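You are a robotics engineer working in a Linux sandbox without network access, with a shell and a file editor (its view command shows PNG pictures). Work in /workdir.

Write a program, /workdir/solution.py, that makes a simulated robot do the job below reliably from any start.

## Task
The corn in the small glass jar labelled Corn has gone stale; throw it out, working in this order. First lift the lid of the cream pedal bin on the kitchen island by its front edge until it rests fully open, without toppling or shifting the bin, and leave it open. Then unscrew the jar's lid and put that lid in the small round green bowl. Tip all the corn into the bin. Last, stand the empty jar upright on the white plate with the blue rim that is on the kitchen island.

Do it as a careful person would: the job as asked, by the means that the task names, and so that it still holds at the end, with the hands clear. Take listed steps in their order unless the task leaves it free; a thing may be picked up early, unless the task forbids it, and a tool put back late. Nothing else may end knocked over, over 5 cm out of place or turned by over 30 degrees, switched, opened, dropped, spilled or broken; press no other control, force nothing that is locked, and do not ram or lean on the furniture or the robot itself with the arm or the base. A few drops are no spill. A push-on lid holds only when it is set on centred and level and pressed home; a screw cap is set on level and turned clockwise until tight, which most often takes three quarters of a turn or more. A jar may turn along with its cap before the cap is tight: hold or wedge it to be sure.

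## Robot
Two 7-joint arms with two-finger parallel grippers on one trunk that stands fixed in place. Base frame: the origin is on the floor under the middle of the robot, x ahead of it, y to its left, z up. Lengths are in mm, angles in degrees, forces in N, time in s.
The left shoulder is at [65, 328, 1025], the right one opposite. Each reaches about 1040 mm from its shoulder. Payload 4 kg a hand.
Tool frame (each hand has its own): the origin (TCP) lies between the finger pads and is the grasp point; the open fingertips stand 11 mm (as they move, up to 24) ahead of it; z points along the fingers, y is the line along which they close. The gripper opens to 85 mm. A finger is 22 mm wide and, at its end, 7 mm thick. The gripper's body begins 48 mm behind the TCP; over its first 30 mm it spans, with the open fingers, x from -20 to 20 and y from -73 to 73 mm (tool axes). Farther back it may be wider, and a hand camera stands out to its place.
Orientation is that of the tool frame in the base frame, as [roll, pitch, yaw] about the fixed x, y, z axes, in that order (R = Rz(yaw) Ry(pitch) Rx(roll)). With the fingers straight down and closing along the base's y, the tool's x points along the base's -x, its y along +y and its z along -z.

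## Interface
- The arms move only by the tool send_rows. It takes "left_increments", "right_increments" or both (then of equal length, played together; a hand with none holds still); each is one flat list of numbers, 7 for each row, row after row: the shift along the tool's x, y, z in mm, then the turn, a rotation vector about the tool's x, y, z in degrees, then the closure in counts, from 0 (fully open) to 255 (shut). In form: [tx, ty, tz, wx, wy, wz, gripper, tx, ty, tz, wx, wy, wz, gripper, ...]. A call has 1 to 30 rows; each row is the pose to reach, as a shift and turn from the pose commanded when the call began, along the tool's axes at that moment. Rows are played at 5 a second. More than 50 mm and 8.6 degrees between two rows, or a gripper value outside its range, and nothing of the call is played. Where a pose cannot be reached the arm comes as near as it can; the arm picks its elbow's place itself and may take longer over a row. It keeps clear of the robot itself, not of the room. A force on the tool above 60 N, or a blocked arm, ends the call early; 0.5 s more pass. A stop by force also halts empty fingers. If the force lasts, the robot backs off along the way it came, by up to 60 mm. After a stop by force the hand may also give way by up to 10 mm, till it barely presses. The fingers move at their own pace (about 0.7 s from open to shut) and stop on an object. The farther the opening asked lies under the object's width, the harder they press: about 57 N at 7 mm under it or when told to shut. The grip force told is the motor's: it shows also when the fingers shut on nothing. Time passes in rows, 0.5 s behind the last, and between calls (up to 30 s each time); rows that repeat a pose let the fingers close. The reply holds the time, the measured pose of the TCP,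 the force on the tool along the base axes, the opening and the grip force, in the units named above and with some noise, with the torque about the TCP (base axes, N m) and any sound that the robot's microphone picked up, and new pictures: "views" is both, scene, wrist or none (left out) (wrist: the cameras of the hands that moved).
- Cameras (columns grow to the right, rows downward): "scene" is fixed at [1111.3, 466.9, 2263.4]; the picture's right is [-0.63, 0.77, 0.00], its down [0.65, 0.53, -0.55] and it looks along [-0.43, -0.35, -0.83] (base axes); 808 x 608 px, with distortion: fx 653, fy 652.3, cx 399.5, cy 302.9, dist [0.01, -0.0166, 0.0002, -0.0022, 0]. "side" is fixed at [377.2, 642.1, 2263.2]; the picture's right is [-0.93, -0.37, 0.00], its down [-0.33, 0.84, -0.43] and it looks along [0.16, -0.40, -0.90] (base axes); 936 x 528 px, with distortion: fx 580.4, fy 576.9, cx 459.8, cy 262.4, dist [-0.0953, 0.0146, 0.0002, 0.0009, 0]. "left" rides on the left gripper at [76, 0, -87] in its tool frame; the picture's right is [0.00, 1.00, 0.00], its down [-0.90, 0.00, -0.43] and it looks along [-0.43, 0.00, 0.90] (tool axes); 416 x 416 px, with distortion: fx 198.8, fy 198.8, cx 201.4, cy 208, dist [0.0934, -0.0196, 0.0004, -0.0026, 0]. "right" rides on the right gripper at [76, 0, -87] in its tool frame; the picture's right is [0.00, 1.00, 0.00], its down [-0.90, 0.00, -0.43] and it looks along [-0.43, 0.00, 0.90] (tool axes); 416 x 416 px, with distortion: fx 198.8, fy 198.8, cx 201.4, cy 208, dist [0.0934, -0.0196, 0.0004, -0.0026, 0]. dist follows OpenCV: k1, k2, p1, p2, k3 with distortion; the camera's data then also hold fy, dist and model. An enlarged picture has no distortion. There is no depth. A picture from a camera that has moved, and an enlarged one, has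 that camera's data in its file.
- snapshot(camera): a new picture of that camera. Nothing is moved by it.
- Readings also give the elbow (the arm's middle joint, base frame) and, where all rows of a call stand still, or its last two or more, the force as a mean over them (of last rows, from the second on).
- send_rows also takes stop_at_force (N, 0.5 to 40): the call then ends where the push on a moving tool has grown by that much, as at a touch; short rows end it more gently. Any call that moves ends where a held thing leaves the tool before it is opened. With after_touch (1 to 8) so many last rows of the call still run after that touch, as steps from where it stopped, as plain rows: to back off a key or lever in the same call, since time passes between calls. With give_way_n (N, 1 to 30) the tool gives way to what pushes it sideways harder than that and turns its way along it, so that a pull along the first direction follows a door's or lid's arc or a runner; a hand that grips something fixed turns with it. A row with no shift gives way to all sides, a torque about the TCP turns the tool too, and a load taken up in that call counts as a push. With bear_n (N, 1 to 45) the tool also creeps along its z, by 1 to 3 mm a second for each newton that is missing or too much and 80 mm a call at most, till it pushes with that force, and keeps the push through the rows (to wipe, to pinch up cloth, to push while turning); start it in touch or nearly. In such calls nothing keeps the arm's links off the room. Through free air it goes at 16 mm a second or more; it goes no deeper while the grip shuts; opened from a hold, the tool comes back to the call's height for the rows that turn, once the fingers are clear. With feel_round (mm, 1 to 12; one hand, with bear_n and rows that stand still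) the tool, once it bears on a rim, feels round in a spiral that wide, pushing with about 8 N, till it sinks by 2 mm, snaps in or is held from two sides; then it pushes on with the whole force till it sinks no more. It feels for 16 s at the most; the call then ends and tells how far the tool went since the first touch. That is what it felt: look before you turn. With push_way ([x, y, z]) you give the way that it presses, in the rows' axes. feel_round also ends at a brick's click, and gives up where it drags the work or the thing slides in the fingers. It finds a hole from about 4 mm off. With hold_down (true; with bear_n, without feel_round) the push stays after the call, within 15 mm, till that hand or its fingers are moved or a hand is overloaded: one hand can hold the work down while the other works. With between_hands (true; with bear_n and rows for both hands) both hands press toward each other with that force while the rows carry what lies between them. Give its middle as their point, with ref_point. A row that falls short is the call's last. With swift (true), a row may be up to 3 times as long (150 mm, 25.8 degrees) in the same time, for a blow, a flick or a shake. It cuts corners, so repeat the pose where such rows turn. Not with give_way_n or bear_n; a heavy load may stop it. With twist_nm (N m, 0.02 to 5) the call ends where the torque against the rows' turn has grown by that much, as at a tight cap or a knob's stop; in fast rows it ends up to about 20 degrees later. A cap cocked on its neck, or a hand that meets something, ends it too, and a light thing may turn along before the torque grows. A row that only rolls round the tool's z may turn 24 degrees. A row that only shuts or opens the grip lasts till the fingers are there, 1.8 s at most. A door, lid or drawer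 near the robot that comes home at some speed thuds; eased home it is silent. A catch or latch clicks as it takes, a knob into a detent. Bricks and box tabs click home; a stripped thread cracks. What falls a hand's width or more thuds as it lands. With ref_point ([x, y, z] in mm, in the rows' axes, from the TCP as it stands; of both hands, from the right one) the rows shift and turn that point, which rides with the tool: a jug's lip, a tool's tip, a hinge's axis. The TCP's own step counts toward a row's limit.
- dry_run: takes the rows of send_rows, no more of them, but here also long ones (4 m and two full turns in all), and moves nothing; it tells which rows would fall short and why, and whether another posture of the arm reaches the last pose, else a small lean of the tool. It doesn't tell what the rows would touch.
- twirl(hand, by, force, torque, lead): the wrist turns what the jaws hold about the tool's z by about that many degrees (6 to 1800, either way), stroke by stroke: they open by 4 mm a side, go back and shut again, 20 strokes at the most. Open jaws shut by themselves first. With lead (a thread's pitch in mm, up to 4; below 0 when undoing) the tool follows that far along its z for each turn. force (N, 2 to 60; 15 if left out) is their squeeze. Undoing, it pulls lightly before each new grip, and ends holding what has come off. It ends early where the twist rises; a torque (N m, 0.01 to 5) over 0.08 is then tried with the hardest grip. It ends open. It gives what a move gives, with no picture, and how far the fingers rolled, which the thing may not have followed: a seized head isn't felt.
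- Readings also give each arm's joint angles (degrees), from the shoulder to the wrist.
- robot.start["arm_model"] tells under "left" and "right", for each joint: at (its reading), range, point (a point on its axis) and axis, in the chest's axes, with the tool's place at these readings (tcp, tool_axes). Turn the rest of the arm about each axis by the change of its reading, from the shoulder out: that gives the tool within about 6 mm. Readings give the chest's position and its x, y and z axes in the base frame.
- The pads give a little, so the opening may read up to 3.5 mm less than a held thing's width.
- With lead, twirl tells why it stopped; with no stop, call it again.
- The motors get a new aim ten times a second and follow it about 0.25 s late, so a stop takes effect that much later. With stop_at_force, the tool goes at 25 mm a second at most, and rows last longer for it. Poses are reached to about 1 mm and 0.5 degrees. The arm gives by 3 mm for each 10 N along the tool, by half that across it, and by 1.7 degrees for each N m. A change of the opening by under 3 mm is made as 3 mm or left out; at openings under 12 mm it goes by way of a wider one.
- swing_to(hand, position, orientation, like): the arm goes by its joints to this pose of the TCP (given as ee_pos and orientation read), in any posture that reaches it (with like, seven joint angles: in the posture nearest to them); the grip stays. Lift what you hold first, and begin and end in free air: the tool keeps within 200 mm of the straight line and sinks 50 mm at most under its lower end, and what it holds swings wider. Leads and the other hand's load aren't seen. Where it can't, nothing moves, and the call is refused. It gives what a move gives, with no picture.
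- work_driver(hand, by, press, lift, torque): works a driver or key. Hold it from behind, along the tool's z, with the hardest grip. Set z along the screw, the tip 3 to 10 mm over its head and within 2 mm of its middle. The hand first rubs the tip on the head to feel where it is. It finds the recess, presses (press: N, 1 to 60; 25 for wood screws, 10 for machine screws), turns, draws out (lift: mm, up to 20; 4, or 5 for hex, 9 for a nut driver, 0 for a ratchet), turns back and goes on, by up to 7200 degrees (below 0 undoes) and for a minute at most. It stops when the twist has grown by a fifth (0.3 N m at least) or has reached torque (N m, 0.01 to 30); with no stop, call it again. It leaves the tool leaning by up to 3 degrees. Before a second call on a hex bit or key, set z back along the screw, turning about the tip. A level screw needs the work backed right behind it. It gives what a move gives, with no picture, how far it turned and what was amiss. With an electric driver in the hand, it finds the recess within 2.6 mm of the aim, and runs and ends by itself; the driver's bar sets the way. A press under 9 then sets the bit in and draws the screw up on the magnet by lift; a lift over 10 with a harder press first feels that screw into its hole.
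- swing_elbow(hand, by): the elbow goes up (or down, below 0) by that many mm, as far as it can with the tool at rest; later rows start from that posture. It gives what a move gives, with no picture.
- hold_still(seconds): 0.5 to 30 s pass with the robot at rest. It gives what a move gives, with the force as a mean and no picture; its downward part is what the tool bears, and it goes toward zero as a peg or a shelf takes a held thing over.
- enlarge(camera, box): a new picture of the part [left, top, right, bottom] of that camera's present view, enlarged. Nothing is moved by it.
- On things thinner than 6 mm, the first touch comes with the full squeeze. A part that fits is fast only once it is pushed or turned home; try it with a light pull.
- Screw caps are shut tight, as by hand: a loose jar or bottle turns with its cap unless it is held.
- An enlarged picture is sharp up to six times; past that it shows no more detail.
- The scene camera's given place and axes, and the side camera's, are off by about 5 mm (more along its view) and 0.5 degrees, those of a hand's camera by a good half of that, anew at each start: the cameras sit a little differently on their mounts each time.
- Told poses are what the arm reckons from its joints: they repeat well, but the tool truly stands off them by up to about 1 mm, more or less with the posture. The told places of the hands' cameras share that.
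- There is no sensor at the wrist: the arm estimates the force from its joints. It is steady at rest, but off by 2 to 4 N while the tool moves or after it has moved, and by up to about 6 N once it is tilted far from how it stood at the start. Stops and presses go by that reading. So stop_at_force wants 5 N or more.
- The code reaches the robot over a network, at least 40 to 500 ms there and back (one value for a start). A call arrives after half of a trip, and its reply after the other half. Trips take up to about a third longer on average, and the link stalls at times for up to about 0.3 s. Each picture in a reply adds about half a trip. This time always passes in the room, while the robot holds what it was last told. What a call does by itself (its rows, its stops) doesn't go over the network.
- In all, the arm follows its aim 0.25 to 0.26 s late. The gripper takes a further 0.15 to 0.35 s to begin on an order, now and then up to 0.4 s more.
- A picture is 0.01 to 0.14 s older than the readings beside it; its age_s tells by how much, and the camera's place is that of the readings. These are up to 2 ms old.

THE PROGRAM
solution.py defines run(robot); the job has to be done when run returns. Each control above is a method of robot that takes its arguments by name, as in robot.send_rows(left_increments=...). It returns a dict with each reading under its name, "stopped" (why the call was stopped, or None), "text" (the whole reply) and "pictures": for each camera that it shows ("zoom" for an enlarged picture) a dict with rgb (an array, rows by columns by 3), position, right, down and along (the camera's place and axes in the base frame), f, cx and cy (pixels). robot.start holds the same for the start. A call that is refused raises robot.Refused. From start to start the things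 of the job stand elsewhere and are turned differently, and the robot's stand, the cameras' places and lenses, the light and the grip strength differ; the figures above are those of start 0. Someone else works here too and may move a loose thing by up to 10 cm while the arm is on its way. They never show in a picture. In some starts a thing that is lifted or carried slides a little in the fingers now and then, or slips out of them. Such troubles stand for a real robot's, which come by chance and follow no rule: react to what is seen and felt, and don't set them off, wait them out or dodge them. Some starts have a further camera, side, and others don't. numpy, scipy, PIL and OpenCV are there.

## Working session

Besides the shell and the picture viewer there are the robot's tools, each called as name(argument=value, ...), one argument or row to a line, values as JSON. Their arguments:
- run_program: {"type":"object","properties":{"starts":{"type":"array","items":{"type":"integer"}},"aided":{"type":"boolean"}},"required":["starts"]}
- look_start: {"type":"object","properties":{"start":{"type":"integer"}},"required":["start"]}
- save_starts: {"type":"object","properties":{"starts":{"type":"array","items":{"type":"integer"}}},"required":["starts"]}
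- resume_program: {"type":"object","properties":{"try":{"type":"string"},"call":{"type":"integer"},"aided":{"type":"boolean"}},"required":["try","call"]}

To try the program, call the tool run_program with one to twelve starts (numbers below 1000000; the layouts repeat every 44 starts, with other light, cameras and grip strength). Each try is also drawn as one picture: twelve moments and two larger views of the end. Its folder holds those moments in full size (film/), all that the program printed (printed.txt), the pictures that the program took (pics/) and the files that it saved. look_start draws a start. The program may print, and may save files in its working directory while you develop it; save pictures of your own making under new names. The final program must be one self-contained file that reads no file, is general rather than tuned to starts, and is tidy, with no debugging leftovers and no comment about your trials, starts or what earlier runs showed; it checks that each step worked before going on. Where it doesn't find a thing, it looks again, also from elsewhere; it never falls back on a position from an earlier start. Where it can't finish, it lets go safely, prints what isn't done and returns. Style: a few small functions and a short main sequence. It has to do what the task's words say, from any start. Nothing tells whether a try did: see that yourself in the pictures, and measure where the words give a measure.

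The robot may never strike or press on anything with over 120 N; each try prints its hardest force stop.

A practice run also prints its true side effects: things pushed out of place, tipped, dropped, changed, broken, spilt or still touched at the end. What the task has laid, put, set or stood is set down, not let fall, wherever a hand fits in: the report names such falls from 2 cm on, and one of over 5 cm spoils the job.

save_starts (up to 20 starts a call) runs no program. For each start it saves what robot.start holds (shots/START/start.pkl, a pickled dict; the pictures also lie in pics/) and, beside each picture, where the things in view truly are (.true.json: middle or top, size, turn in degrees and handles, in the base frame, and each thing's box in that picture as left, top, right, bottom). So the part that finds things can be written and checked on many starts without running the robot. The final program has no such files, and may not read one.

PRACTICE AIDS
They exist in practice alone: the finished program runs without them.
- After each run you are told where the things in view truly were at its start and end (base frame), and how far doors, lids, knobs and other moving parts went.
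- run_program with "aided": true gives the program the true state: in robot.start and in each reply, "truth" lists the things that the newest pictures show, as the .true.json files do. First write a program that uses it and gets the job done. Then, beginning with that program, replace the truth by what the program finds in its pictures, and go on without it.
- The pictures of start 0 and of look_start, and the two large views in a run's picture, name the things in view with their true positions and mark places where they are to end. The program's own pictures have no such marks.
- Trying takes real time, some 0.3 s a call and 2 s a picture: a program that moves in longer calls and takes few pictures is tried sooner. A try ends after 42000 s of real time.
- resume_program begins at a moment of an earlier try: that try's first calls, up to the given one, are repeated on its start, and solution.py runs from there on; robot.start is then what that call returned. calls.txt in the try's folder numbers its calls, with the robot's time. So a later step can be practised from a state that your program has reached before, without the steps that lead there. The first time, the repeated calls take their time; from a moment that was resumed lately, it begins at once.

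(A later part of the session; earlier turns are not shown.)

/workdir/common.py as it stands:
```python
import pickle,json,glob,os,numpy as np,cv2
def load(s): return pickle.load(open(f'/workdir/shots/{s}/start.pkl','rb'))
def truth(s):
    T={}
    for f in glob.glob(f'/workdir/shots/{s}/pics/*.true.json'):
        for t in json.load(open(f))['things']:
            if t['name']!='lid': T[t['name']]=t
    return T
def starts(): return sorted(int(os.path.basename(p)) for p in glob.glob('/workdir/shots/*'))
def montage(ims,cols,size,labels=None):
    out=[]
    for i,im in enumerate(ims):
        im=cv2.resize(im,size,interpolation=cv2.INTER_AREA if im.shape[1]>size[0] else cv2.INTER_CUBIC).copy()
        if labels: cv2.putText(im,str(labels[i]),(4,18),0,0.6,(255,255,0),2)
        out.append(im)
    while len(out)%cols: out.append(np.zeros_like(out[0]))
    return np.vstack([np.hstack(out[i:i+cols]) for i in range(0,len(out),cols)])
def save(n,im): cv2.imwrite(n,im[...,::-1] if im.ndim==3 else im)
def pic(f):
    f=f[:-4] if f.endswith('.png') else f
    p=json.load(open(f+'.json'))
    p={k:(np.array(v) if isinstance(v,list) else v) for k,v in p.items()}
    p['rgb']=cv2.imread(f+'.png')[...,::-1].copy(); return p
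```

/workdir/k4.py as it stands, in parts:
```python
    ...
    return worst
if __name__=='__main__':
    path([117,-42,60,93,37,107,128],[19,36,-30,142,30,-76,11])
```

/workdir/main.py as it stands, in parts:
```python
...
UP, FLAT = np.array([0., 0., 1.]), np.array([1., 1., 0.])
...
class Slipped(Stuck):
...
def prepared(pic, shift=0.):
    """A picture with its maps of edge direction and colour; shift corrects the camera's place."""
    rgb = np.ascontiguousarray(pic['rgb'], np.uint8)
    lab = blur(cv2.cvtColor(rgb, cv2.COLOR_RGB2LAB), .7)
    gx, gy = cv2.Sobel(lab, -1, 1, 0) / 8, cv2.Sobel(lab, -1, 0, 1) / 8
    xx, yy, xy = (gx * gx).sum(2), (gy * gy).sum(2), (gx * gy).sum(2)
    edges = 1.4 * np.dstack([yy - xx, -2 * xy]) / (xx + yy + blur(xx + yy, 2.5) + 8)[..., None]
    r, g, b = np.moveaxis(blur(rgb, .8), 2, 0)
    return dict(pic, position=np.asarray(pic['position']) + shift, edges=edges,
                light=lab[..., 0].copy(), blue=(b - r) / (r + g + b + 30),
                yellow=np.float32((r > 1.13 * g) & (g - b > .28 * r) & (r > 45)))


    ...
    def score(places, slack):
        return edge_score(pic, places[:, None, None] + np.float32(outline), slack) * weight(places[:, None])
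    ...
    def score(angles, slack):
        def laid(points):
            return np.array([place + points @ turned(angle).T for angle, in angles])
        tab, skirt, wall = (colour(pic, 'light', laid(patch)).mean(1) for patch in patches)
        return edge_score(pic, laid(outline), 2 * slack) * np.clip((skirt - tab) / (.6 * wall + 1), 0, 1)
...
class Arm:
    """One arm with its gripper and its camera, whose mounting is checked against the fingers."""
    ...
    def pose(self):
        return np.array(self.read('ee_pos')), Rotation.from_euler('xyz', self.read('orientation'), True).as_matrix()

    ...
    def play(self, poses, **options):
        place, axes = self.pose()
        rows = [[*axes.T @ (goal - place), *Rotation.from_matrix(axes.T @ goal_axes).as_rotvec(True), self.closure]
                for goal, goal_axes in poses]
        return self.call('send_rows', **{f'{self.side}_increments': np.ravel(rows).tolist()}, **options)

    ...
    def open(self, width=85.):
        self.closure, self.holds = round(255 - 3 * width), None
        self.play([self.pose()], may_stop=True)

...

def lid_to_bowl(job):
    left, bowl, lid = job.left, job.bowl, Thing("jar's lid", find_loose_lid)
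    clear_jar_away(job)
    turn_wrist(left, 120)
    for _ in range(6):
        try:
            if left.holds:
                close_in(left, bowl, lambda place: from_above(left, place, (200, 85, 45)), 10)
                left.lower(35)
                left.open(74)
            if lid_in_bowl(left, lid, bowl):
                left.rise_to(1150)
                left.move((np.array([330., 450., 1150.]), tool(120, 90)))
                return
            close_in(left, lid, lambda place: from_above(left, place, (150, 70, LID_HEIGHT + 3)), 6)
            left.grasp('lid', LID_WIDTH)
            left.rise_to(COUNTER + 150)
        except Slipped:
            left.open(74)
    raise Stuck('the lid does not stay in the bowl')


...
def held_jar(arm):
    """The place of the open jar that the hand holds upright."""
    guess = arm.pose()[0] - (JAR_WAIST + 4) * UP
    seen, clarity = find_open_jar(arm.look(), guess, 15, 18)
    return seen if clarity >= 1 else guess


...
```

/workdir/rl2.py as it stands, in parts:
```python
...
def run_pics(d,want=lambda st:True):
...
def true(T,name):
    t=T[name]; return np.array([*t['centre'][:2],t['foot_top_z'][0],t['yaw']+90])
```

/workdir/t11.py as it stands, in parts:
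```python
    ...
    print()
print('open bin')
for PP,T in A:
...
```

run_program(
  starts=[17,23],
  aided=true,
)

```text
start 17: the program ran to its end; ended at 307 s after 138 calls; force stops 0; side effects: none; picture: runs/021_start17/film.png
truly, at the start (base frame, mm): pedal bin lid middle [664.0, 141.0, 1303.0], turned to -0.0 degrees (shut 0.0, open 94.0); corn storage jar middle [654.0, 534.0, 999.0], turned -55.0 degrees; enamel bowl middle [427.0, 272.0, 961.0], turned 30.0 degrees; pedal bin middle [665.0, 141.0, 1112.0], turned -45.0 degrees; plate middle [912.0, -110.0, 949.0], turned 36.0 degrees; lid middle [665.0, 410.0, 1052.0], turned -55.0 degrees; red peas storage jar middle [665.0, 410.0, 999.0], turned -55.0 degrees; lid middle [654.0, 534.0, 1052.0], turned -55.0 degrees; pedal middle [559.0, 35.0, 979.0], turned to -0.0 degrees (shut 0.0, open 6.0); pestle middle [775.0, 370.0, 961.0], turned -135.0 degrees
truly, at the end (base frame, mm): pedal bin lid middle [769.0, 246.0, 1414.0], turned to 94.0 degrees (shut 0.0, open 94.0); corn storage jar middle [907.0, -113.0, 1003.0], turned -147.0 degrees; enamel bowl middle [427.0, 271.0, 961.0], turned 30.0 degrees; pedal bin middle [665.0, 141.0, 1112.0], turned -45.0 degrees; plate middle [912.0, -110.0, 949.0], turned 36.0 degrees; lid middle [429.0, 267.0, 953.0], turned 8.0 degrees; pedal middle [559.0, 35.0, 979.0], turned to -0.0 degrees (shut 0.0, open 6.0); lid middle [665.0, 410.0, 1052.0], turned -55.0 degrees; nutmeg grater middle [1039.0, 35.0, 948.0], turned 143.0 degrees; red peas storage jar middle [665.0, 410.0, 999.0], turned -55.0 degrees; wooden mortar middle [905.0, 198.0, 993.0], turned 135.0 degrees
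truly, parts that move: pedal bin lid turns from 0 (shut) to 94 (open) degrees: -0 at the start, -0 to 94 on the way, 94 at the end; pedal turns from 0 (shut) to 6 (open) degrees: -0 at the start, -0 to -0 on the way, -0 at the end

start 23: the program ran to its end; ended at 89 s after 52 calls; force stops 0; side effects: island corn/cap on the floor; island corn broken; spilled 44 ml or g; something was spilt; picture: runs/021_start23/film.png
truly, at the start (base frame, mm): pedal bin lid middle [664.0, 70.0, 1303.0], turned to -0.0 degrees (shut 0.0, open 94.0); corn storage jar middle [586.0, 400.0, 999.0], turned -40.0 degrees; enamel bowl middle [472.0, 220.0, 961.0], turned -165.0 degrees; pedal bin middle [665.0, 71.0, 1112.0], turned -45.0 degrees; plate middle [966.0, -245.0, 949.0], turned -85.0 degrees; lid middle [586.0, 400.0, 1052.0], turned -40.0 degrees; lid middle [665.0, 339.0, 1052.0], turned -55.0 degrees; red peas storage jar middle [665.0, 339.0, 999.0], turned -55.0 degrees; pedal middle [559.0, -35.0, 979.0], turned to -0.0 degrees (shut 0.0, open 6.0); pestle middle [775.0, 299.0, 961.0], turned -135.0 degrees
truly, at the end (base frame, mm): pedal bin lid middle [769.0, 175.0, 1414.0], turned to 94.0 degrees (shut 0.0, open 94.0); corn storage jar middle [-113610.0, 111531.0, -59978.0], turned -34.0 degrees; enamel bowl middle [472.0, 220.0, 961.0], turned -165.0 degrees; pedal bin middle [665.0, 71.0, 1112.0], turned -45.0 degrees; plate middle [966.0, -245.0, 949.0], turned -85.0 degrees; pedal middle [559.0, -35.0, 979.0], turned to -0.0 degrees (shut 0.0, open 6.0); lid middle [665.0, 339.0, 1052.0], turned -55.0 degrees; red peas storage jar middle [665.0, 339.0, 999.0], turned -55.0 degrees
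truly, parts that move: pedal bin lid turns from 0 (shut) to 94 (open) degrees: -0 at the start, -0 to 94 on the way, 94 at the end; pedal turns from 0 (shut) to 6 (open) degrees: -0 at the start, -0 to -0 on the way, -0 at the end
Not done: unscrewing the jar, putting its lid in the bowl, tipping the corn into the bin, standing the jar on the plate (the corn jar is not to be seen).
```

```bash
cd /workdir && sed 's/ q \[[^]]*\]//' runs/021_start23/dev.txt | awk '/unscrew/,0' | cut -c1-260 | head -40; python3 - <<'E'
import json
L=json.load(open('runs/021_start23/log.json'))
for i,e in enumerate(L):
    if e['tag']=='unscrew' and e['truth']:
        T=e['truth']['things'] if isinstance(e['truth'],dict) else e['truth']
        for t in T:
            if t['name']=='corn storage jar' and i<46: print(i+1,e['name'],e['t'],t['centre'],t.get('foot_top_z'),t.get('tilt'),e.get('left_ee_pos'),e.get('left_opening'),e.get('left_grasp_force'))
E
```

```text
25 unscrew/take_jar/seek/views/move 48.0 l [400.9, 400.6, 1230.4] op 85.1 
     SEE find_bowl cam [ 301  383 1282] -> [473.8 221.6 940. ] err [1.8 1.6 0. ] score [1.8] 0.12s
27 unscrew/take_jar/move 49.7 l [399.5, 401.2, 1230.0] op 85.1 
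28 unscrew/take_jar/swing 58.4 r [328.3, 137.1, 1071.8] op 85.1 
29 unscrew/take_jar/seek/views/move 60.2 l [399.3, 399.8, 1230.2] op 85.1 
     SEE find_corn_jar cam [ 300  381 1283] -> [590.2 401.9 940. ] err [4.2 1.9 0. ] score [1.18] 0.20s
31 unscrew/take_jar/fetch_jar/close_in/move 62.9 l [540.1, 395.5, 1168.0] op 85.1 
     SEE find_corn_jar cam [ 436  380 1211] -> [589.2 400.4 940. ] err [3.2 0.4 0. ] score [1.24] 0.04s
33 unscrew/take_jar/fetch_jar/close_in/move 64.8 l [564.5, 397.0, 1113.1] op 85.1 
     SEE find_corn_jar cam [ 460  382 1156] -> [589.2 400.6 940. ] err [3.2 0.6 0. ] score [1.21] 0.04s
35 unscrew/take_jar/fetch_jar/close_in/move 68.6 l [588.9, 400.7, 1058.9] op 85.1 
     SEE find_corn_jar cam [ 485  386 1102] -> [590.8 401.1 940. ] err [4.8 1.1 0. ] score [0.83] 0.05s
37 unscrew/take_jar/fetch_jar/grasp/open 71.3 l [589.0, 400.3, 1059.4] op 63.6 
38 unscrew/take_jar/fetch_jar/shift/move 74.0 l [588.7, 400.9, 1194.5] op 30.3 stopped in row 7 (left hand): the held thing left the tool;  heard: thud
39 unscrew/take_jar/open 75.0 r [328.2, 137.0, 1071.9] op 85.1  heard: crash, thud
40 unscrew/take_jar/move 76.0 r [328.2, 137.0, 1072.0] op 85.1 
41 unscrew/take_jar/open 78.1 l [588.7, 401.0, 1194.6] op 84.7 
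42 unscrew/take_jar/rise_to/shift/move 79.1 l [588.7, 401.0, 1194.6] op 84.7 
43 unscrew/take_jar/seek/views/move 80.1 l [588.7, 401.0, 1194.6] op 84.7 
     SEE find_corn_jar cam [ 485  386 1238] -> [819.  376.8 940. ] err [ 114429.  -111154.2   60982. ] score [0.24] 0.15s
45 unscrew/take_jar/seek/views/move 82.8 l [400.0, 400.6, 1229.3] op 84.7 
     SEE find_corn_jar cam [ 300  382 1282] -> [844.5 428.8 940. ] err [ 114454.5 -111102.2   60982. ] score [0.15] 0.13s
47 unscrew/take_jar/seek/views/move 84.8 l [470.2, 450.8, 1229.6] op 84.7 
     SEE find_corn_jar cam [ 370  433 1282] -> [813.  385.8 940. ] err [ 114423.  -111145.2   60982. ] score [0.18] 0.14s
49 unscrew/take_jar/seek/views/move 87.2 l [370.2, 319.9, 1259.9] op 84.7 
     SEE find_corn_jar cam [ 269  318 1311] -> [845.  429.8 940. ] err [ 114455.  -111101.2   60982. ] score [0.09] 0.12s
     SEE find_corn_jar cam [ 910  657 2143] -> [329.5 141.8 940. ] err [ 113939.5 -111389.2   60982. ] score [0.0] 0.16s
     SEE find_corn_jar cam [  52  474 2143] -> [329.5 141.8 940. ] err [ 113939.5 -111389.2   60982. ] score [0.0] 0.14s
25 send_rows 48.0 [586.0, 400.0, 999.0] [940.0, 1058.0] 0 [400.9, 400.6, 1230.4] 85.1 0.0
26 snapshot None [586.0, 400.0, 999.0] [940.0, 1058.0] 0 None None None
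27 send_rows 49.7 [586.0, 400.0, 999.0] [940.0, 1058.0] 0 [399.5, 401.2, 1230.0] 85.1 0.1
28 swing_to 58.4 [586.0, 400.0, 999.0] [940.0, 1058.0] 0 [399.9, 401.2, 1229.9] 85.1 0.0
29 send_rows 60.2 [586.0, 400.0, 999.0] [940.0, 1058.0] 0 [399.3, 399.8, 1230.2] 85.1 0.1
30 snapshot None [586.0, 400.0, 999.0] [940.0, 1058.0] 0 None None None
31 send_rows 62.9 [586.0, 400.0, 999.0] [940.0, 1058.0] 0 [540.1, 395.5, 1168.0] 85.1 0.1
32 snapshot None [586.0, 400.0, 999.0] [940.0, 1058.0] 0 None None None
33 send_rows 64.8 [586.0, 400.0, 999.0] [940.0, 1058.0] 0 [564.5, 397.0, 1113.1] 85.1 0.0
34 snapshot None [586.0, 400.0, 999.0] [940.0, 1058.0] 0 None None None
35 send_rows 68.6 [586.0, 400.0, 999.0] [940.0, 1058.0] 0 [588.9, 400.7, 1058.9] 85.1 0.1
36 snapshot None [586.0, 400.0, 999.0] [940.0, 1058.0] 0 None None None
37 send_rows 71.3 [586.0, 400.0, 999.0] [940.0, 1058.0] 0 [589.0, 400.3, 1059.4] 63.6 56.8
38 send_rows 74.0 [595.0, 525.0, 971.0] [899.0, 1042.0] 112 [588.7, 400.9, 1194.5] 30.3 1.4
39 send_rows 75.0 [-113610.0, 111531.0, -59978.0] [-60042.0, -59913.0] 68 [588.7, 401.0, 1194.6] 0.0 43.7
40 send_rows 76.0 [-113610.0, 111531.0, -59978.0] [-60042.0, -59913.0] 68 [588.7, 401.0, 1194.6] 0.0 43.6
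41 send_rows 78.1 [-113610.0, 111531.0, -59978.0] [-60042.0, -59913.0] 68 [588.7, 401.0, 1194.6] 84.7 0.1
42 send_rows 79.1 [-113610.0, 111531.0, -59978.0] [-60042.0, -59913.0] 68 [588.7, 401.0, 1194.6] 84.7 0.1
43 send_rows 80.1 [-113610.0, 111531.0, -59978.0] [-60042.0, -59913.0] 68 [588.7, 401.0, 1194.6] 84.7 0.1
44 snapshot None [-113610.0, 111531.0, -59978.0] [-60042.0, -59913.0] 68 None None None
45 send_rows 82.8 [-113610.0, 111531.0, -59978.0] [-60042.0, -59913.0] 68 [400.0, 400.6, 1229.3] 84.7 0.0
46 snapshot None [-113610.0, 111531.0, -59978.0] [-60042.0, -59913.0] 68 None None None
```

View /workdir/runs/021_start23/film.png

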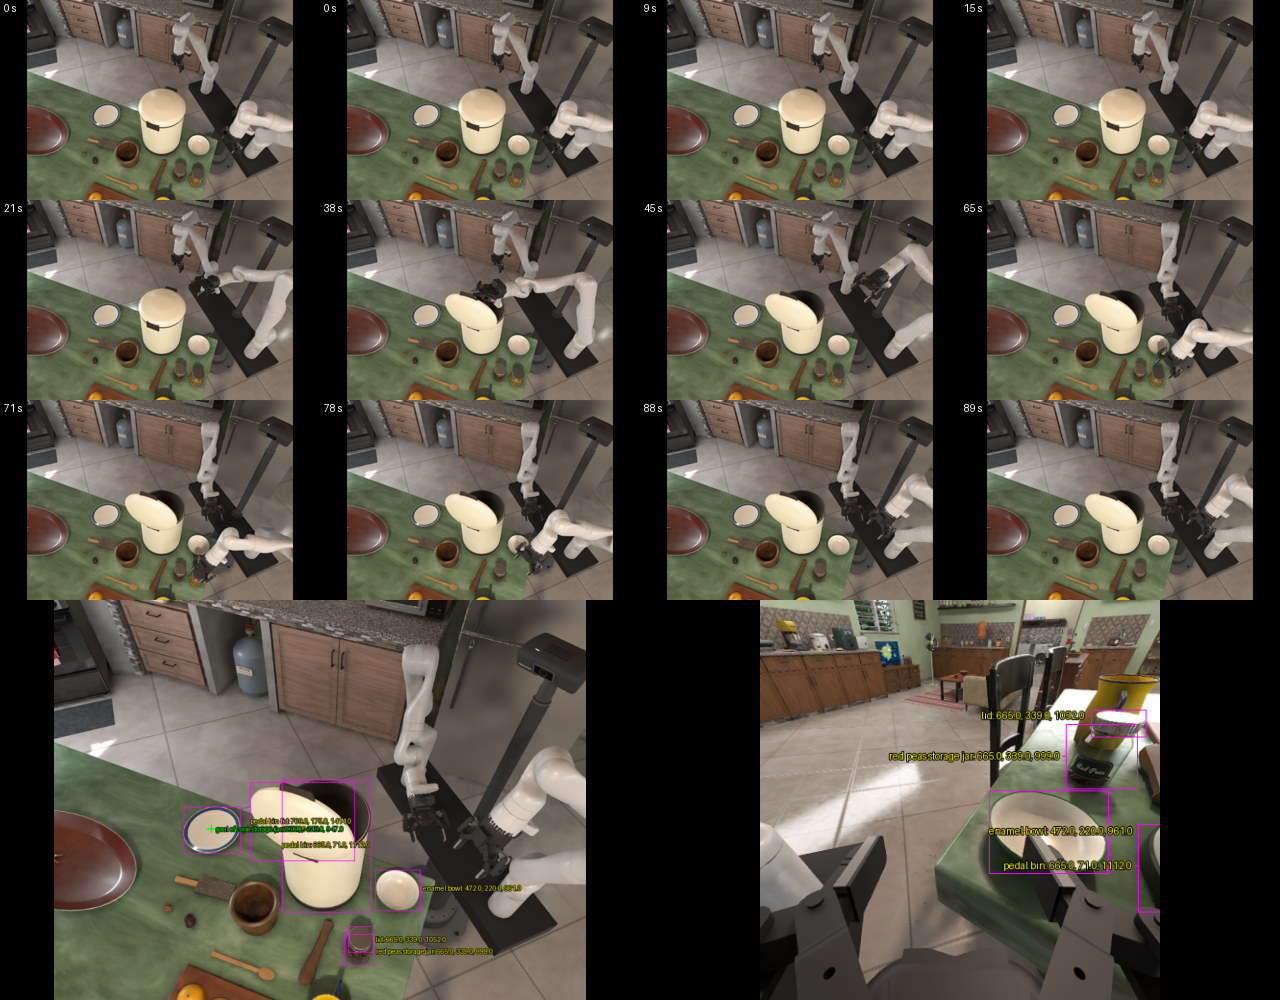

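```bash
cd /workdir && python3 - <<'E'
import json,glob
for f in sorted(glob.glob('runs/0*/log.json')):
    try: L=json.load(open(f))
    except Exception: continue
    prev=None
    for i,e in enumerate(L):
        T=e.get('truth') or []
        T=T['things'] if isinstance(T,dict) else T
        j=[t for t in T if t['name']=='corn storage jar']
        if e.get('stopped') and 'left the tool' in e['stopped']:
            g=[x for x in L[:i] if 'left_ee_pos' in x][-1]
            nxt=[t for x in L[i+1:i+8] for t in ((x.get('truth') or {}).get('things',[]) if isinstance(x.get('truth'),dict) else x.get('truth') or []) if t['name']=='corn storage jar']
            print(f[5:-9],e['stopped'][:17],'grasp',g['left_ee_pos'],g['left_orientation'],'jar',prev['centre'],'| after z',e['left_ee_pos'][2],'op',e['left_opening'],[ (t['centre'],t['tilt']) for t in j+nxt[-1:]])
        if j: prev=j[0]
E
```

```text
011_start3 stopped in row 6  grasp [697.9, 652.5, 1059.5] [179.8, 25.0, -152.8] jar [698.0, 652.0, 999.0] | after z 1151.6 op 0.0 [([700.0, 652.0, 999.0], 0), ([700.0, 652.0, 999.0], 0)]
011_start3 stopped in row 5  grasp [699.8, 651.6, 1059.6] [-179.8, 24.9, -152.8] jar [700.0, 651.0, 999.0] | after z 1143.0 op 0.0 [([701.0, 648.0, 999.0], 0), ([701.0, 648.0, 999.0], 0)]
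012_start10 stopped in row 5  grasp [653.8, 675.0, 1059.4] [179.8, 25.1, -149.6] jar [654.0, 675.0, 999.0] | after z 1138.3 op 2.4 [([654.0, 674.0, 999.0], 0), ([654.0, 674.0, 1129.0], 0)]
015_start26 stopped in row 4  grasp [653.5, 393.0, 1059.9] [-179.6, 25.2, -173.4] jar [654.0, 392.0, 999.0] | after z 1133.3 op 40.5 [([655.0, 393.0, 999.0], 0), ([655.0, 393.0, 999.0], 0)]
015_start26 stopped in row 6  grasp [655.2, 392.6, 1059.4] [-179.6, 25.0, -173.6] jar [655.0, 392.0, 999.0] | after z 1157.5 op 35.2 [([654.0, 391.0, 1000.0], 2), ([655.0, 393.0, 999.0], 0)]
015_start26 stopped in row 5  grasp [655.0, 392.8, 1060.0] [-179.9, 25.1, -173.5] jar [655.0, 393.0, 999.0] | after z 1142.4 op 21.2 [([654.0, 391.0, 999.0], 0), ([654.0, 391.0, 999.0], 0)]
017_start41 stopped in row 6  grasp [654.8, 604.4, 1060.0] [-179.6, 25.2, -154.6] jar [654.0, 604.0, 999.0] | after z 1156.9 op 12.8 [([653.0, 605.0, 999.0], 0), ([653.0, 605.0, 999.0], 0)]
018_start16 stopped in row 6  grasp [654.3, 392.5, 1060.2] [-179.9, 25.3, -173.4] jar [654.0, 392.0, 999.0] | after z 1161.8 op 8.2 [([654.0, 392.0, 999.0], 0), ([654.0, 392.0, 999.0], 0)]
020_start29 stopped in row 5  grasp [655.9, 605.0, 1059.1] [-179.7, 25.6, -154.7] jar [654.0, 604.0, 999.0] | after z 1147.5 op 22.7 [([655.0, 603.0, 999.0], 0), ([655.0, 603.0, 999.0], 0)]
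021_start23 stopped in row 7  grasp [589.0, 400.3, 1059.4] [179.7, 25.2, -172.3] jar [586.0, 400.0, 999.0] | after z 1194.5 op 30.3 [([595.0, 525.0, 971.0], 112), ([-113610.0, 111531.0, -59978.0], 68)]
```

```bash
cd /workdir && sed -n 36,39p runs/021_start23/calls.txt; cat > rs.py <<'E'


def run(robot):
    readings = dict(robot.start)
    left = Arm.__new__(Arm); left.robot, left.readings, left.side, left.closure, left.holds = robot, readings, 'left', 255, None
    def show(tag):
        T = readings.get('truth') or []; T = T['things'] if isinstance(T, dict) else T
        print(tag, readings['clock'], readings['left_ee_pos'], readings['left_opening'], readings['left_grasp_force'], readings.get('stopped'), [(t['centre'], t['tilt']) for t in T if t['name'] == 'corn storage jar'])
    left.closure = CLOSURE
    left.play([left.pose()]); show('grasp')
    place, axes = left.pose()
    left.play([(place + 135 * UP * k / 7, axes) for k in range(1, 8)], may_stop=True); show('lift')
    left.play([left.pose()], may_stop=True); show('after')
E
(cat main.py; echo "CLOSURE = 255"; cat rs.py) > solution.py
```

```text
36 68.9 s snapshot
37 71.3 s send_rows
38 74.0 s send_rows
39 75.0 s send_rows
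```

resume_program(
  try="021_start23",
  call=36,
  aided=true,
)

```text
start 23: the program ran to its end; ended at 74 s after 3 calls; force stops 0; side effects: island corn tipped; island corn was dropped, not set down; picture: runs/022_start23/film.png
truly, at the start (base frame, mm): pedal bin lid middle [664.0, 70.0, 1303.0], turned to -0.0 degrees (shut 0.0, open 94.0); corn storage jar middle [586.0, 400.0, 999.0], turned -40.0 degrees; enamel bowl middle [472.0, 220.0, 961.0], turned -165.0 degrees; pedal bin middle [665.0, 71.0, 1112.0], turned -45.0 degrees; plate middle [966.0, -245.0, 949.0], turned -85.0 degrees; lid middle [586.0, 400.0, 1052.0], turned -40.0 degrees; lid middle [665.0, 339.0, 1052.0], turned -55.0 degrees; red peas storage jar middle [665.0, 339.0, 999.0], turned -55.0 degrees; pedal middle [559.0, -35.0, 979.0], turned to -0.0 degrees (shut 0.0, open 6.0); pestle middle [775.0, 299.0, 961.0], turned -135.0 degrees
truly, at the end (base frame, mm): pedal bin lid middle [769.0, 175.0, 1414.0], turned to 94.0 degrees (shut 0.0, open 94.0); corn storage jar middle [680.0, 429.0, 978.0], turned -72.0 degrees; enamel bowl middle [472.0, 220.0, 961.0], turned -165.0 degrees; pedal bin middle [665.0, 71.0, 1112.0], turned -45.0 degrees; plate middle [966.0, -245.0, 949.0], turned -85.0 degrees; lid middle [665.0, 339.0, 1052.0], turned -55.0 degrees; red peas storage jar middle [665.0, 339.0, 999.0], turned -55.0 degrees; lid middle [731.0, 445.0, 978.0], turned -72.0 degrees; pedal middle [559.0, -35.0, 979.0], turned to -0.0 degrees (shut 0.0, open 6.0); water jug middle [810.0, 471.0, 1013.0], turned -135.0 degrees; pestle middle [775.0, 299.0, 961.0], turned -135.0 degrees
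truly, parts that move: pedal bin lid turns from 0 (shut) to 94 (open) degrees: -0 at the start, -0 to 94 on the way, 94 at the end; pedal turns from 0 (shut) to 6 (open) degrees: -0 at the start, -0 to -0 on the way, -0 at the end
grasp 71.2 [589.1, 400.7, 1059.4] 63.6 57.7 None [([586.0, 400.0, 999.0], 0)]
lift 73.5 [588.8, 400.7, 1195.4] 63.6 0.0 None [([587.0, 400.0, 1076.0], 2)]
after 74.2 [589.1, 401.6, 1194.6] 21.5 1.6 stopped in row 1 (left hand): the held thing left the tool; the commanded pose is now the measured one [([680.0, 429.0, 978.0], 90)]
```

```bash
cd /workdir && sed 's/ q \[[^]]*\]//' runs/021_start17/dev.txt | grep -v "\[0.0\]" | awk 'NR>3' | grep -E "survey|find_plate cam|bin_lid_angle|heard|unscrew [0-9]|unscrew/[a-z]*/?[a-z]* |held_jar|open_jar|stand_on" | cut -c1-175
```

```text
3 survey/seek/views/move 4.8 l [373.2, 335.6, 1499.4] op 85.2 
5 survey/move 8.7 l [376.0, 337.3, 1128.2] op 85.2 
8 survey/seek/views/move 12.6 r [623.5, -335.4, 1248.8] op 85.2 
     SEE find_plate cam [ 512 -337 1286] -> [ 911.8 -114.5  940. ] err [-0.2 -4.5  0. ] score [1.23] 0.15s
10 survey/move 15.9 r [373.7, -335.7, 1128.3] op 85.2 
21 open_bin/raise_bin_lid/shift/shift/move 39.6 l [494.0, 99.3, 1462.7] op 0.0  heard: thud
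     SEE bin_lid_angle cam [ 329  251 1400] -> 0.0 err -0.0 score [] 0.04s
     SEE bin_lid_angle cam [ 330  250 1401] -> 94.5 err 94.0 score [] 0.04s
     SEE find_held_jar cam [ 279  354 1177] -> [ 381.5  329.2 1008.9] err [ 2.5  0.2 -1.1] score [1.4] 0.03s
57 unscrew/move 115.9 l [381.9, 328.9, 1176.9] op 85.2 
     SEE find_held_jar cam [ 309  340 1264] -> [ 381.9  329.2 1008.9] err [-0.1  0.2 -0.1] score [1.74] 0.02s
     SEE find_held_jar cam [ 359  243 1148] -> [ 383.4  327.  1010. ] err [ 1.4 -2.   1. ] score [1.66] 0.02s
60 unscrew/move 119.7 l [382.7, 328.5, 1132.8] op 85.2 
61 unscrew 132.5 l [381.7, 328.9, 1141.0] op 63.6 it has come off its thread and is still held fingers rolled: -310.0 strokes: 2 stopped: it has come off its thread and is sti
62 unscrew/grasp/open 133.5 l [381.8, 328.9, 1140.9] op 63.6 
64 unscrew/shift 137.5 l [382.0, 328.9, 1164.2] op 85.2 
65 unscrew/shift/open 140.5 l [382.1, 328.8, 1164.1] op 0.0 
66 unscrew/open 142.5 l [382.2, 328.6, 1164.1] op 85.2 
68 unscrew/move 145.8 l [382.6, 328.3, 1176.8] op 85.2 
     SEE find_held_jar cam [ 309  339 1264] -> [ 382.2  329.2 1011.7] err [0.2 0.2 2.7] score [1.64] 0.02s
     SEE find_held_jar cam [ 359  243 1148] -> [ 383.4  327.4 1012.8] err [ 1.4 -1.6  3.8] score [1.81] 0.02s
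71 unscrew/move 149.3 l [382.9, 328.9, 1136.1] op 85.2 
72 unscrew 177.1 l [386.8, 323.7, 1139.4] op 78.8 the twist at the wrist rose to the torque asked for fingers rolled: -39.0 strokes: 2 stopped: the twist at the wrist rose to 
73 unscrew/grasp/open 179.2 l [387.5, 324.7, 1140.0] op 64.4 
     SEE find_open_jar cam [ 591   75 1463] -> [ 660.3  126.3 1324.9] err [-0.7 -2.7  1.9] score [1.65] 0.04s
102 stand_on_plate/move 244.5 r [795.3, -142.0, 1383.8] op 73.2 
     SEE find_open_jar cam [ 710 -165 1462] -> [ 794.2 -144.6 1322.3] err [-0.8 -2.6  0.3] score [1.72] 0.04s
104 stand_on_plate/set_down_jar/set_down_jar/close_in/move 248.0 r [698.2, -182.9, 1071.6] op 73.2 
106 stand_on_plate/set_down_jar/set_down_jar/close_in/move 251.3 r [796.2, -162.4, 1046.4] op 73.2 
108 stand_on_plate/set_down_jar/set_down_jar/close_in/move 256.9 r [893.5, -139.3, 1040.8] op 73.2 
110 stand_on_plate/set_down_jar/set_down_jar/lower/shift/shift/move 260.9 r [894.3, -138.7, 1007.5] op 73.2 stopped in row 12 (right hand): the force on the tool change
111 stand_on_plate/jar_on_plate/back_off/open 262.4 r [893.5, -139.3, 1007.7] op 85.2 
112 stand_on_plate/jar_on_plate/back_off/move 266.0 r [748.0, -172.2, 1106.7] op 85.2 
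113 stand_on_plate/jar_on_plate/seek/views/move 267.1 r [748.3, -172.0, 1106.6] op 85.2 
     SEE find_open_jar cam [ 662 -191 1184] -> [ 898.  -136.1  944. ] err [2.  0.9 1. ] score [1.51] 0.01s
115 stand_on_plate/jar_on_plate/seek/views/move 268.7 r [748.3, -172.0, 1106.7] op 85.2 
     SEE find_plate cam [ 662 -191 1184] -> [ 908.5 -111.8  940. ] err [-3.5 -1.8  0. ] score [1.94] 0.03s
117 stand_on_plate/close_in/move 270.4 r [752.3, -168.9, 1106.4] op 85.2 
     SEE find_open_jar cam [ 666 -189 1184] -> [ 897.3 -136.4  944. ] err [1.3 0.6 1. ] score [1.62] 0.06s
119 stand_on_plate/close_in/move 273.9 r [828.7, -152.6, 1040.5] op 85.2 
     SEE find_open_jar cam [ 743 -173 1119] -> [ 898.4 -137.2  944. ] err [ 2.4 -0.2  1. ] score [1.73] 0.06s
121 stand_on_plate/close_in/move 278.4 r [898.9, -137.3, 1009.8] op 85.2 
     SEE find_open_jar cam [ 813 -158 1088] -> [ 899.2 -136.8  944. ] err [3.2 0.2 1. ] score [1.72] 0.06s
123 stand_on_plate/grasp/open 281.2 r [898.5, -137.1, 1009.8] op 74.4 
124 stand_on_plate/shift/shift/move 283.2 r [898.6, -137.1, 1055.5] op 74.4 
     SEE find_open_jar cam [ 813 -158 1133] -> [ 899.  -139.4  991. ] err [ 2.  -1.4  2. ] score [1.54] 0.04s
126 stand_on_plate/set_down_jar/set_down_jar/close_in/move 286.0 r [715.8, -160.6, 1074.7] op 74.4 
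     SEE find_plate cam [ 629 -182 1152] -> [ 908.3 -110.3  940. ] err [-3.7 -0.3  0. ] score [1.92] 0.04s
128 stand_on_plate/set_down_jar/set_down_jar/close_in/move 288.6 r [811.5, -134.6, 1049.1] op 74.4 
     SEE find_plate cam [ 726 -158 1128] -> [ 910.8 -112.3  940. ] err [-1.2 -2.3  0. ] score [1.32] 0.04s
130 stand_on_plate/set_down_jar/set_down_jar/close_in/move 294.2 r [910.4, -112.0, 1044.5] op 74.4 
     SEE find_plate cam [ 824 -135 1122] -> [ 906.8 -109.   940. ] err [-5.2  1.   0. ] score [0.86] 0.04s
132 stand_on_plate/set_down_jar/set_down_jar/lower/shift/shift/move 297.9 r [910.7, -112.2, 1010.8] op 74.4 stopped in row 12 (right hand): the force on the tool change
133 stand_on_plate/jar_on_plate/back_off/open 299.5 r [910.5, -112.7, 1011.3] op 85.2 
134 stand_on_plate/jar_on_plate/back_off/move 303.8 r [765.1, -149.7, 1109.3] op 85.2 
135 stand_on_plate/jar_on_plate/seek/views/move 304.9 r [765.1, -149.6, 1109.2] op 85.2 
     SEE find_open_jar cam [ 680 -172 1187] -> [ 905.1 -114.8  944. ] err [-1.9 -1.8  0. ] score [1.45] 0.01s
137 stand_on_plate/jar_on_plate/seek/views/move 306.4 r [765.1, -149.6, 1109.2] op 85.2 
     SEE find_plate cam [ 680 -172 1187] -> [ 907.8 -112.   940. ] err [-4.2 -2.   0. ] score [2.24] 0.05s
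```

```bash
cd /workdir && cat > t16.py <<'E'
from rl2 import *
import collections, multiprocessing as mp
_search=M.search
def both(fn,p,truep,span,excl):
    t=fn(p,truep,8)[1]
    def s2(score,guess,span_,step,clear):
        if len(guess)==1: return _search(score,guess,span_,step,clear)
        return _search(lambda c,sl: score(c,sl)*(np.linalg.norm((c-truep[:3])[:,:2],axis=1)>excl),guess,span_,step,clear)
    M.search=s2
    try: f=fn(p,truep,span)
    finally: M.search=_search
    return t,f[1],(f[0]-truep[:len(f[0])])[:2].round()
def one(d):
    out=[]
    try: P=list(run_pics(d))
    except Exception as ex: print(d,repr(ex)); return out
    for f,e,p,T in P:
        st=e['stack']; cam=f.split('_')[-1][:-4]; z=p['position'][2]
        def add(key,fn,name,span,excl=25,n=3):
            if name in T and abs(T[name]['centre'][0])<3000:
                out.append((key,f[5:].replace('/pics',''),*both(fn,p,true(T,name)[:n],span,excl)))
        if 'take_jar' in st and 'close_in' not in st and cam=='left' and z>1220:
            add('corn look',M.find_corn_jar,'corn storage jar',330); add('bowl look',M.find_bowl,'enamel bowl',330)
        elif 'take_jar' in st and 'close_in' in st and cam=='left': add('corn stage',M.find_corn_jar,'corn storage jar',120)
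        elif st[0]=='lid_to_bowl' and 'close_in' in st: add('bowl stage',M.find_bowl,'enamel bowl',120)
        elif st[0]=='pour' and ('seek' in st or 'close_in' in st): add('open bin',M.find_open_bin,'pedal bin',120,35,4)
        elif st[0]=='stand_on_plate' and 'close_in' in st: add('plate stage',M.find_plate,'plate',120)
        elif st[0]=='stand_on_plate' and 'seek' in st: add('open jar',M.find_open_jar,'corn storage jar',100)
        elif st[0]=='open_bin' and 'close_in' in st and cam=='left': add('bin stage',M.find_shut_bin,'pedal bin',120,25,4)
    return out
if __name__=='__main__':
    import sys
    D=sorted(d for a in sys.argv[1:] for d in glob.glob(a))
    R=collections.defaultdict(list)
    with mp.Pool(4) as pool:
        for o in pool.map(one,D):
            for k,*v in o: R[k].append(v)
    for k,v in R.items():
        t=np.array([x[1] for x in v]); f=np.array([x[2] for x in v])
        print(k,len(v),'true pct0/5/50',np.percentile(t,[0,5,50]).round(2),'false pct50/95/100',np.percentile(f,[50,95,100]).round(2),'false>true',(f>t).sum())
        for x in sorted(v,key=lambda x:-x[2])[:2]: print('    hi false',x[0],round(float(x[1]),2),round(float(x[2]),2),x[3])
        for x in sorted(v,key=lambda x:x[1])[:2]: print('    lo true ',x[0],round(float(x[1]),2),round(float(x[2]),2),x[3])
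E
nproc; OMP_NUM_THREADS=1 python3 t16.py 'runs/01[678]_*' 'runs/020_start2[5789]'
```

```text
2
bin stage 58 true pct0/5/50 [1.41 1.47 1.7 ] false pct50/95/100 [0.63 1.13 1.17] false>true 0
    hi false 016_start34/007_left.png 1.8 1.17 [-24. -11.]
    hi false 017_start26/007_left.png 1.84 1.17 [-24. -13.]
    lo true  020_start27/012_left.png 1.41 0.6 [-26.  16.]
    lo true  016_start23/012_left.png 1.42 0.75 [-25.   2.]
corn look 45 true pct0/5/50 [0.89 1.02 1.18] false pct50/95/100 [0.54 0.59 0.59] false>true 0
    hi false 017_start26/029_left.png 1.19 0.59 [319.  52.]
    hi false 017_start6/022_left.png 1.17 0.59 [329.  48.]
    lo true  016_start33/029_left.png 0.89 0.41 [246. -15.]
    lo true  016_start33/025_left.png 0.97 0.39 [320.  24.]
bowl look 45 true pct0/5/50 [0.   0.99 1.8 ] false pct50/95/100 [0.77 0.88 0.95] false>true 2
    hi false 017_start41/026_left.png 1.85 0.95 [-40.  -8.]
    hi false 018_start14/029_left.png 1.87 0.89 [-36.  -9.]
    lo true  017_start41/043_left.png 0.0 0.56 [149. 197.]
    lo true  017_start32/024_left.png 0.17 0.7 [204. 105.]
corn stage 70 true pct0/5/50 [0.74 0.79 1.26] false pct50/95/100 [0.24 0.33 0.35] false>true 0
    hi false 018_start14/033_left.png 1.31 0.35 [-33.  12.]
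    hi false 020_start27/034_left.png 1.29 0.35 [-35.  22.]
    lo true  020_start29/038_left.png 0.74 0.26 [-4. 28.]
    lo true  017_start3/033_left.png 0.76 0.08 [38. 26.]
bowl stage 51 true pct0/5/50 [0.76 0.8  1.11] false pct50/95/100 [0.39 0.56 0.63] false>true 0
    hi false 017_start3/059_left.png 1.22 0.63 [  75. -129.]
    hi false 018_start16/081_left.png 0.8 0.61 [ 19. -58.]
    lo true  016_start34/065_left.png 0.76 0.47 [ 35. -60.]
    lo true  017_start41/078_left.png 0.78 0.34 [ -2. -44.]
open bin 34 true pct0/5/50 [0.99 1.09 1.69] false pct50/95/100 [0.8  1.05 1.12] false>true 0
    hi false 018_start12/081_right.png 1.74 1.12 [-34. -18.]
    hi false 018_start12/084_right.png 1.3 1.06 [35.  5.]
    lo true  018_start22/085_right.png 0.99 0.56 [ 62. -74.]
    lo true  017_start41/098_right.png 1.07 0.79 [-12. -33.]
plate stage 49 true pct0/5/50 [0.5  0.56 1.25] false pct50/95/100 [0.11 0.2  0.22] false>true 0
    hi false 017_start31/097_right.png 0.95 0.22 [-44. -12.]
    hi false 018_start10/100_right.png 0.87 0.21 [-40. -16.]
    lo true  018_start13/101_right.png 0.5 0.11 [-9. 23.]
    lo true  018_start22/101_right.png 0.52 0.1 [ 25. -13.]
open jar 32 true pct0/5/50 [1.24 1.28 1.5 ] false pct50/95/100 [0.89 1.02 1.12] false>true 0
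    hi false 016_start23/110_right.png 1.47 1.12 [106.  38.]
    hi false 016_start23/108_right.png 1.49 1.08 [106.  38.]
    lo true  017_start26/110_right.png 1.24 0.93 [96. 52.]
    lo true  018_start22/107_right.png 1.28 0.83 [54. -3.]
```

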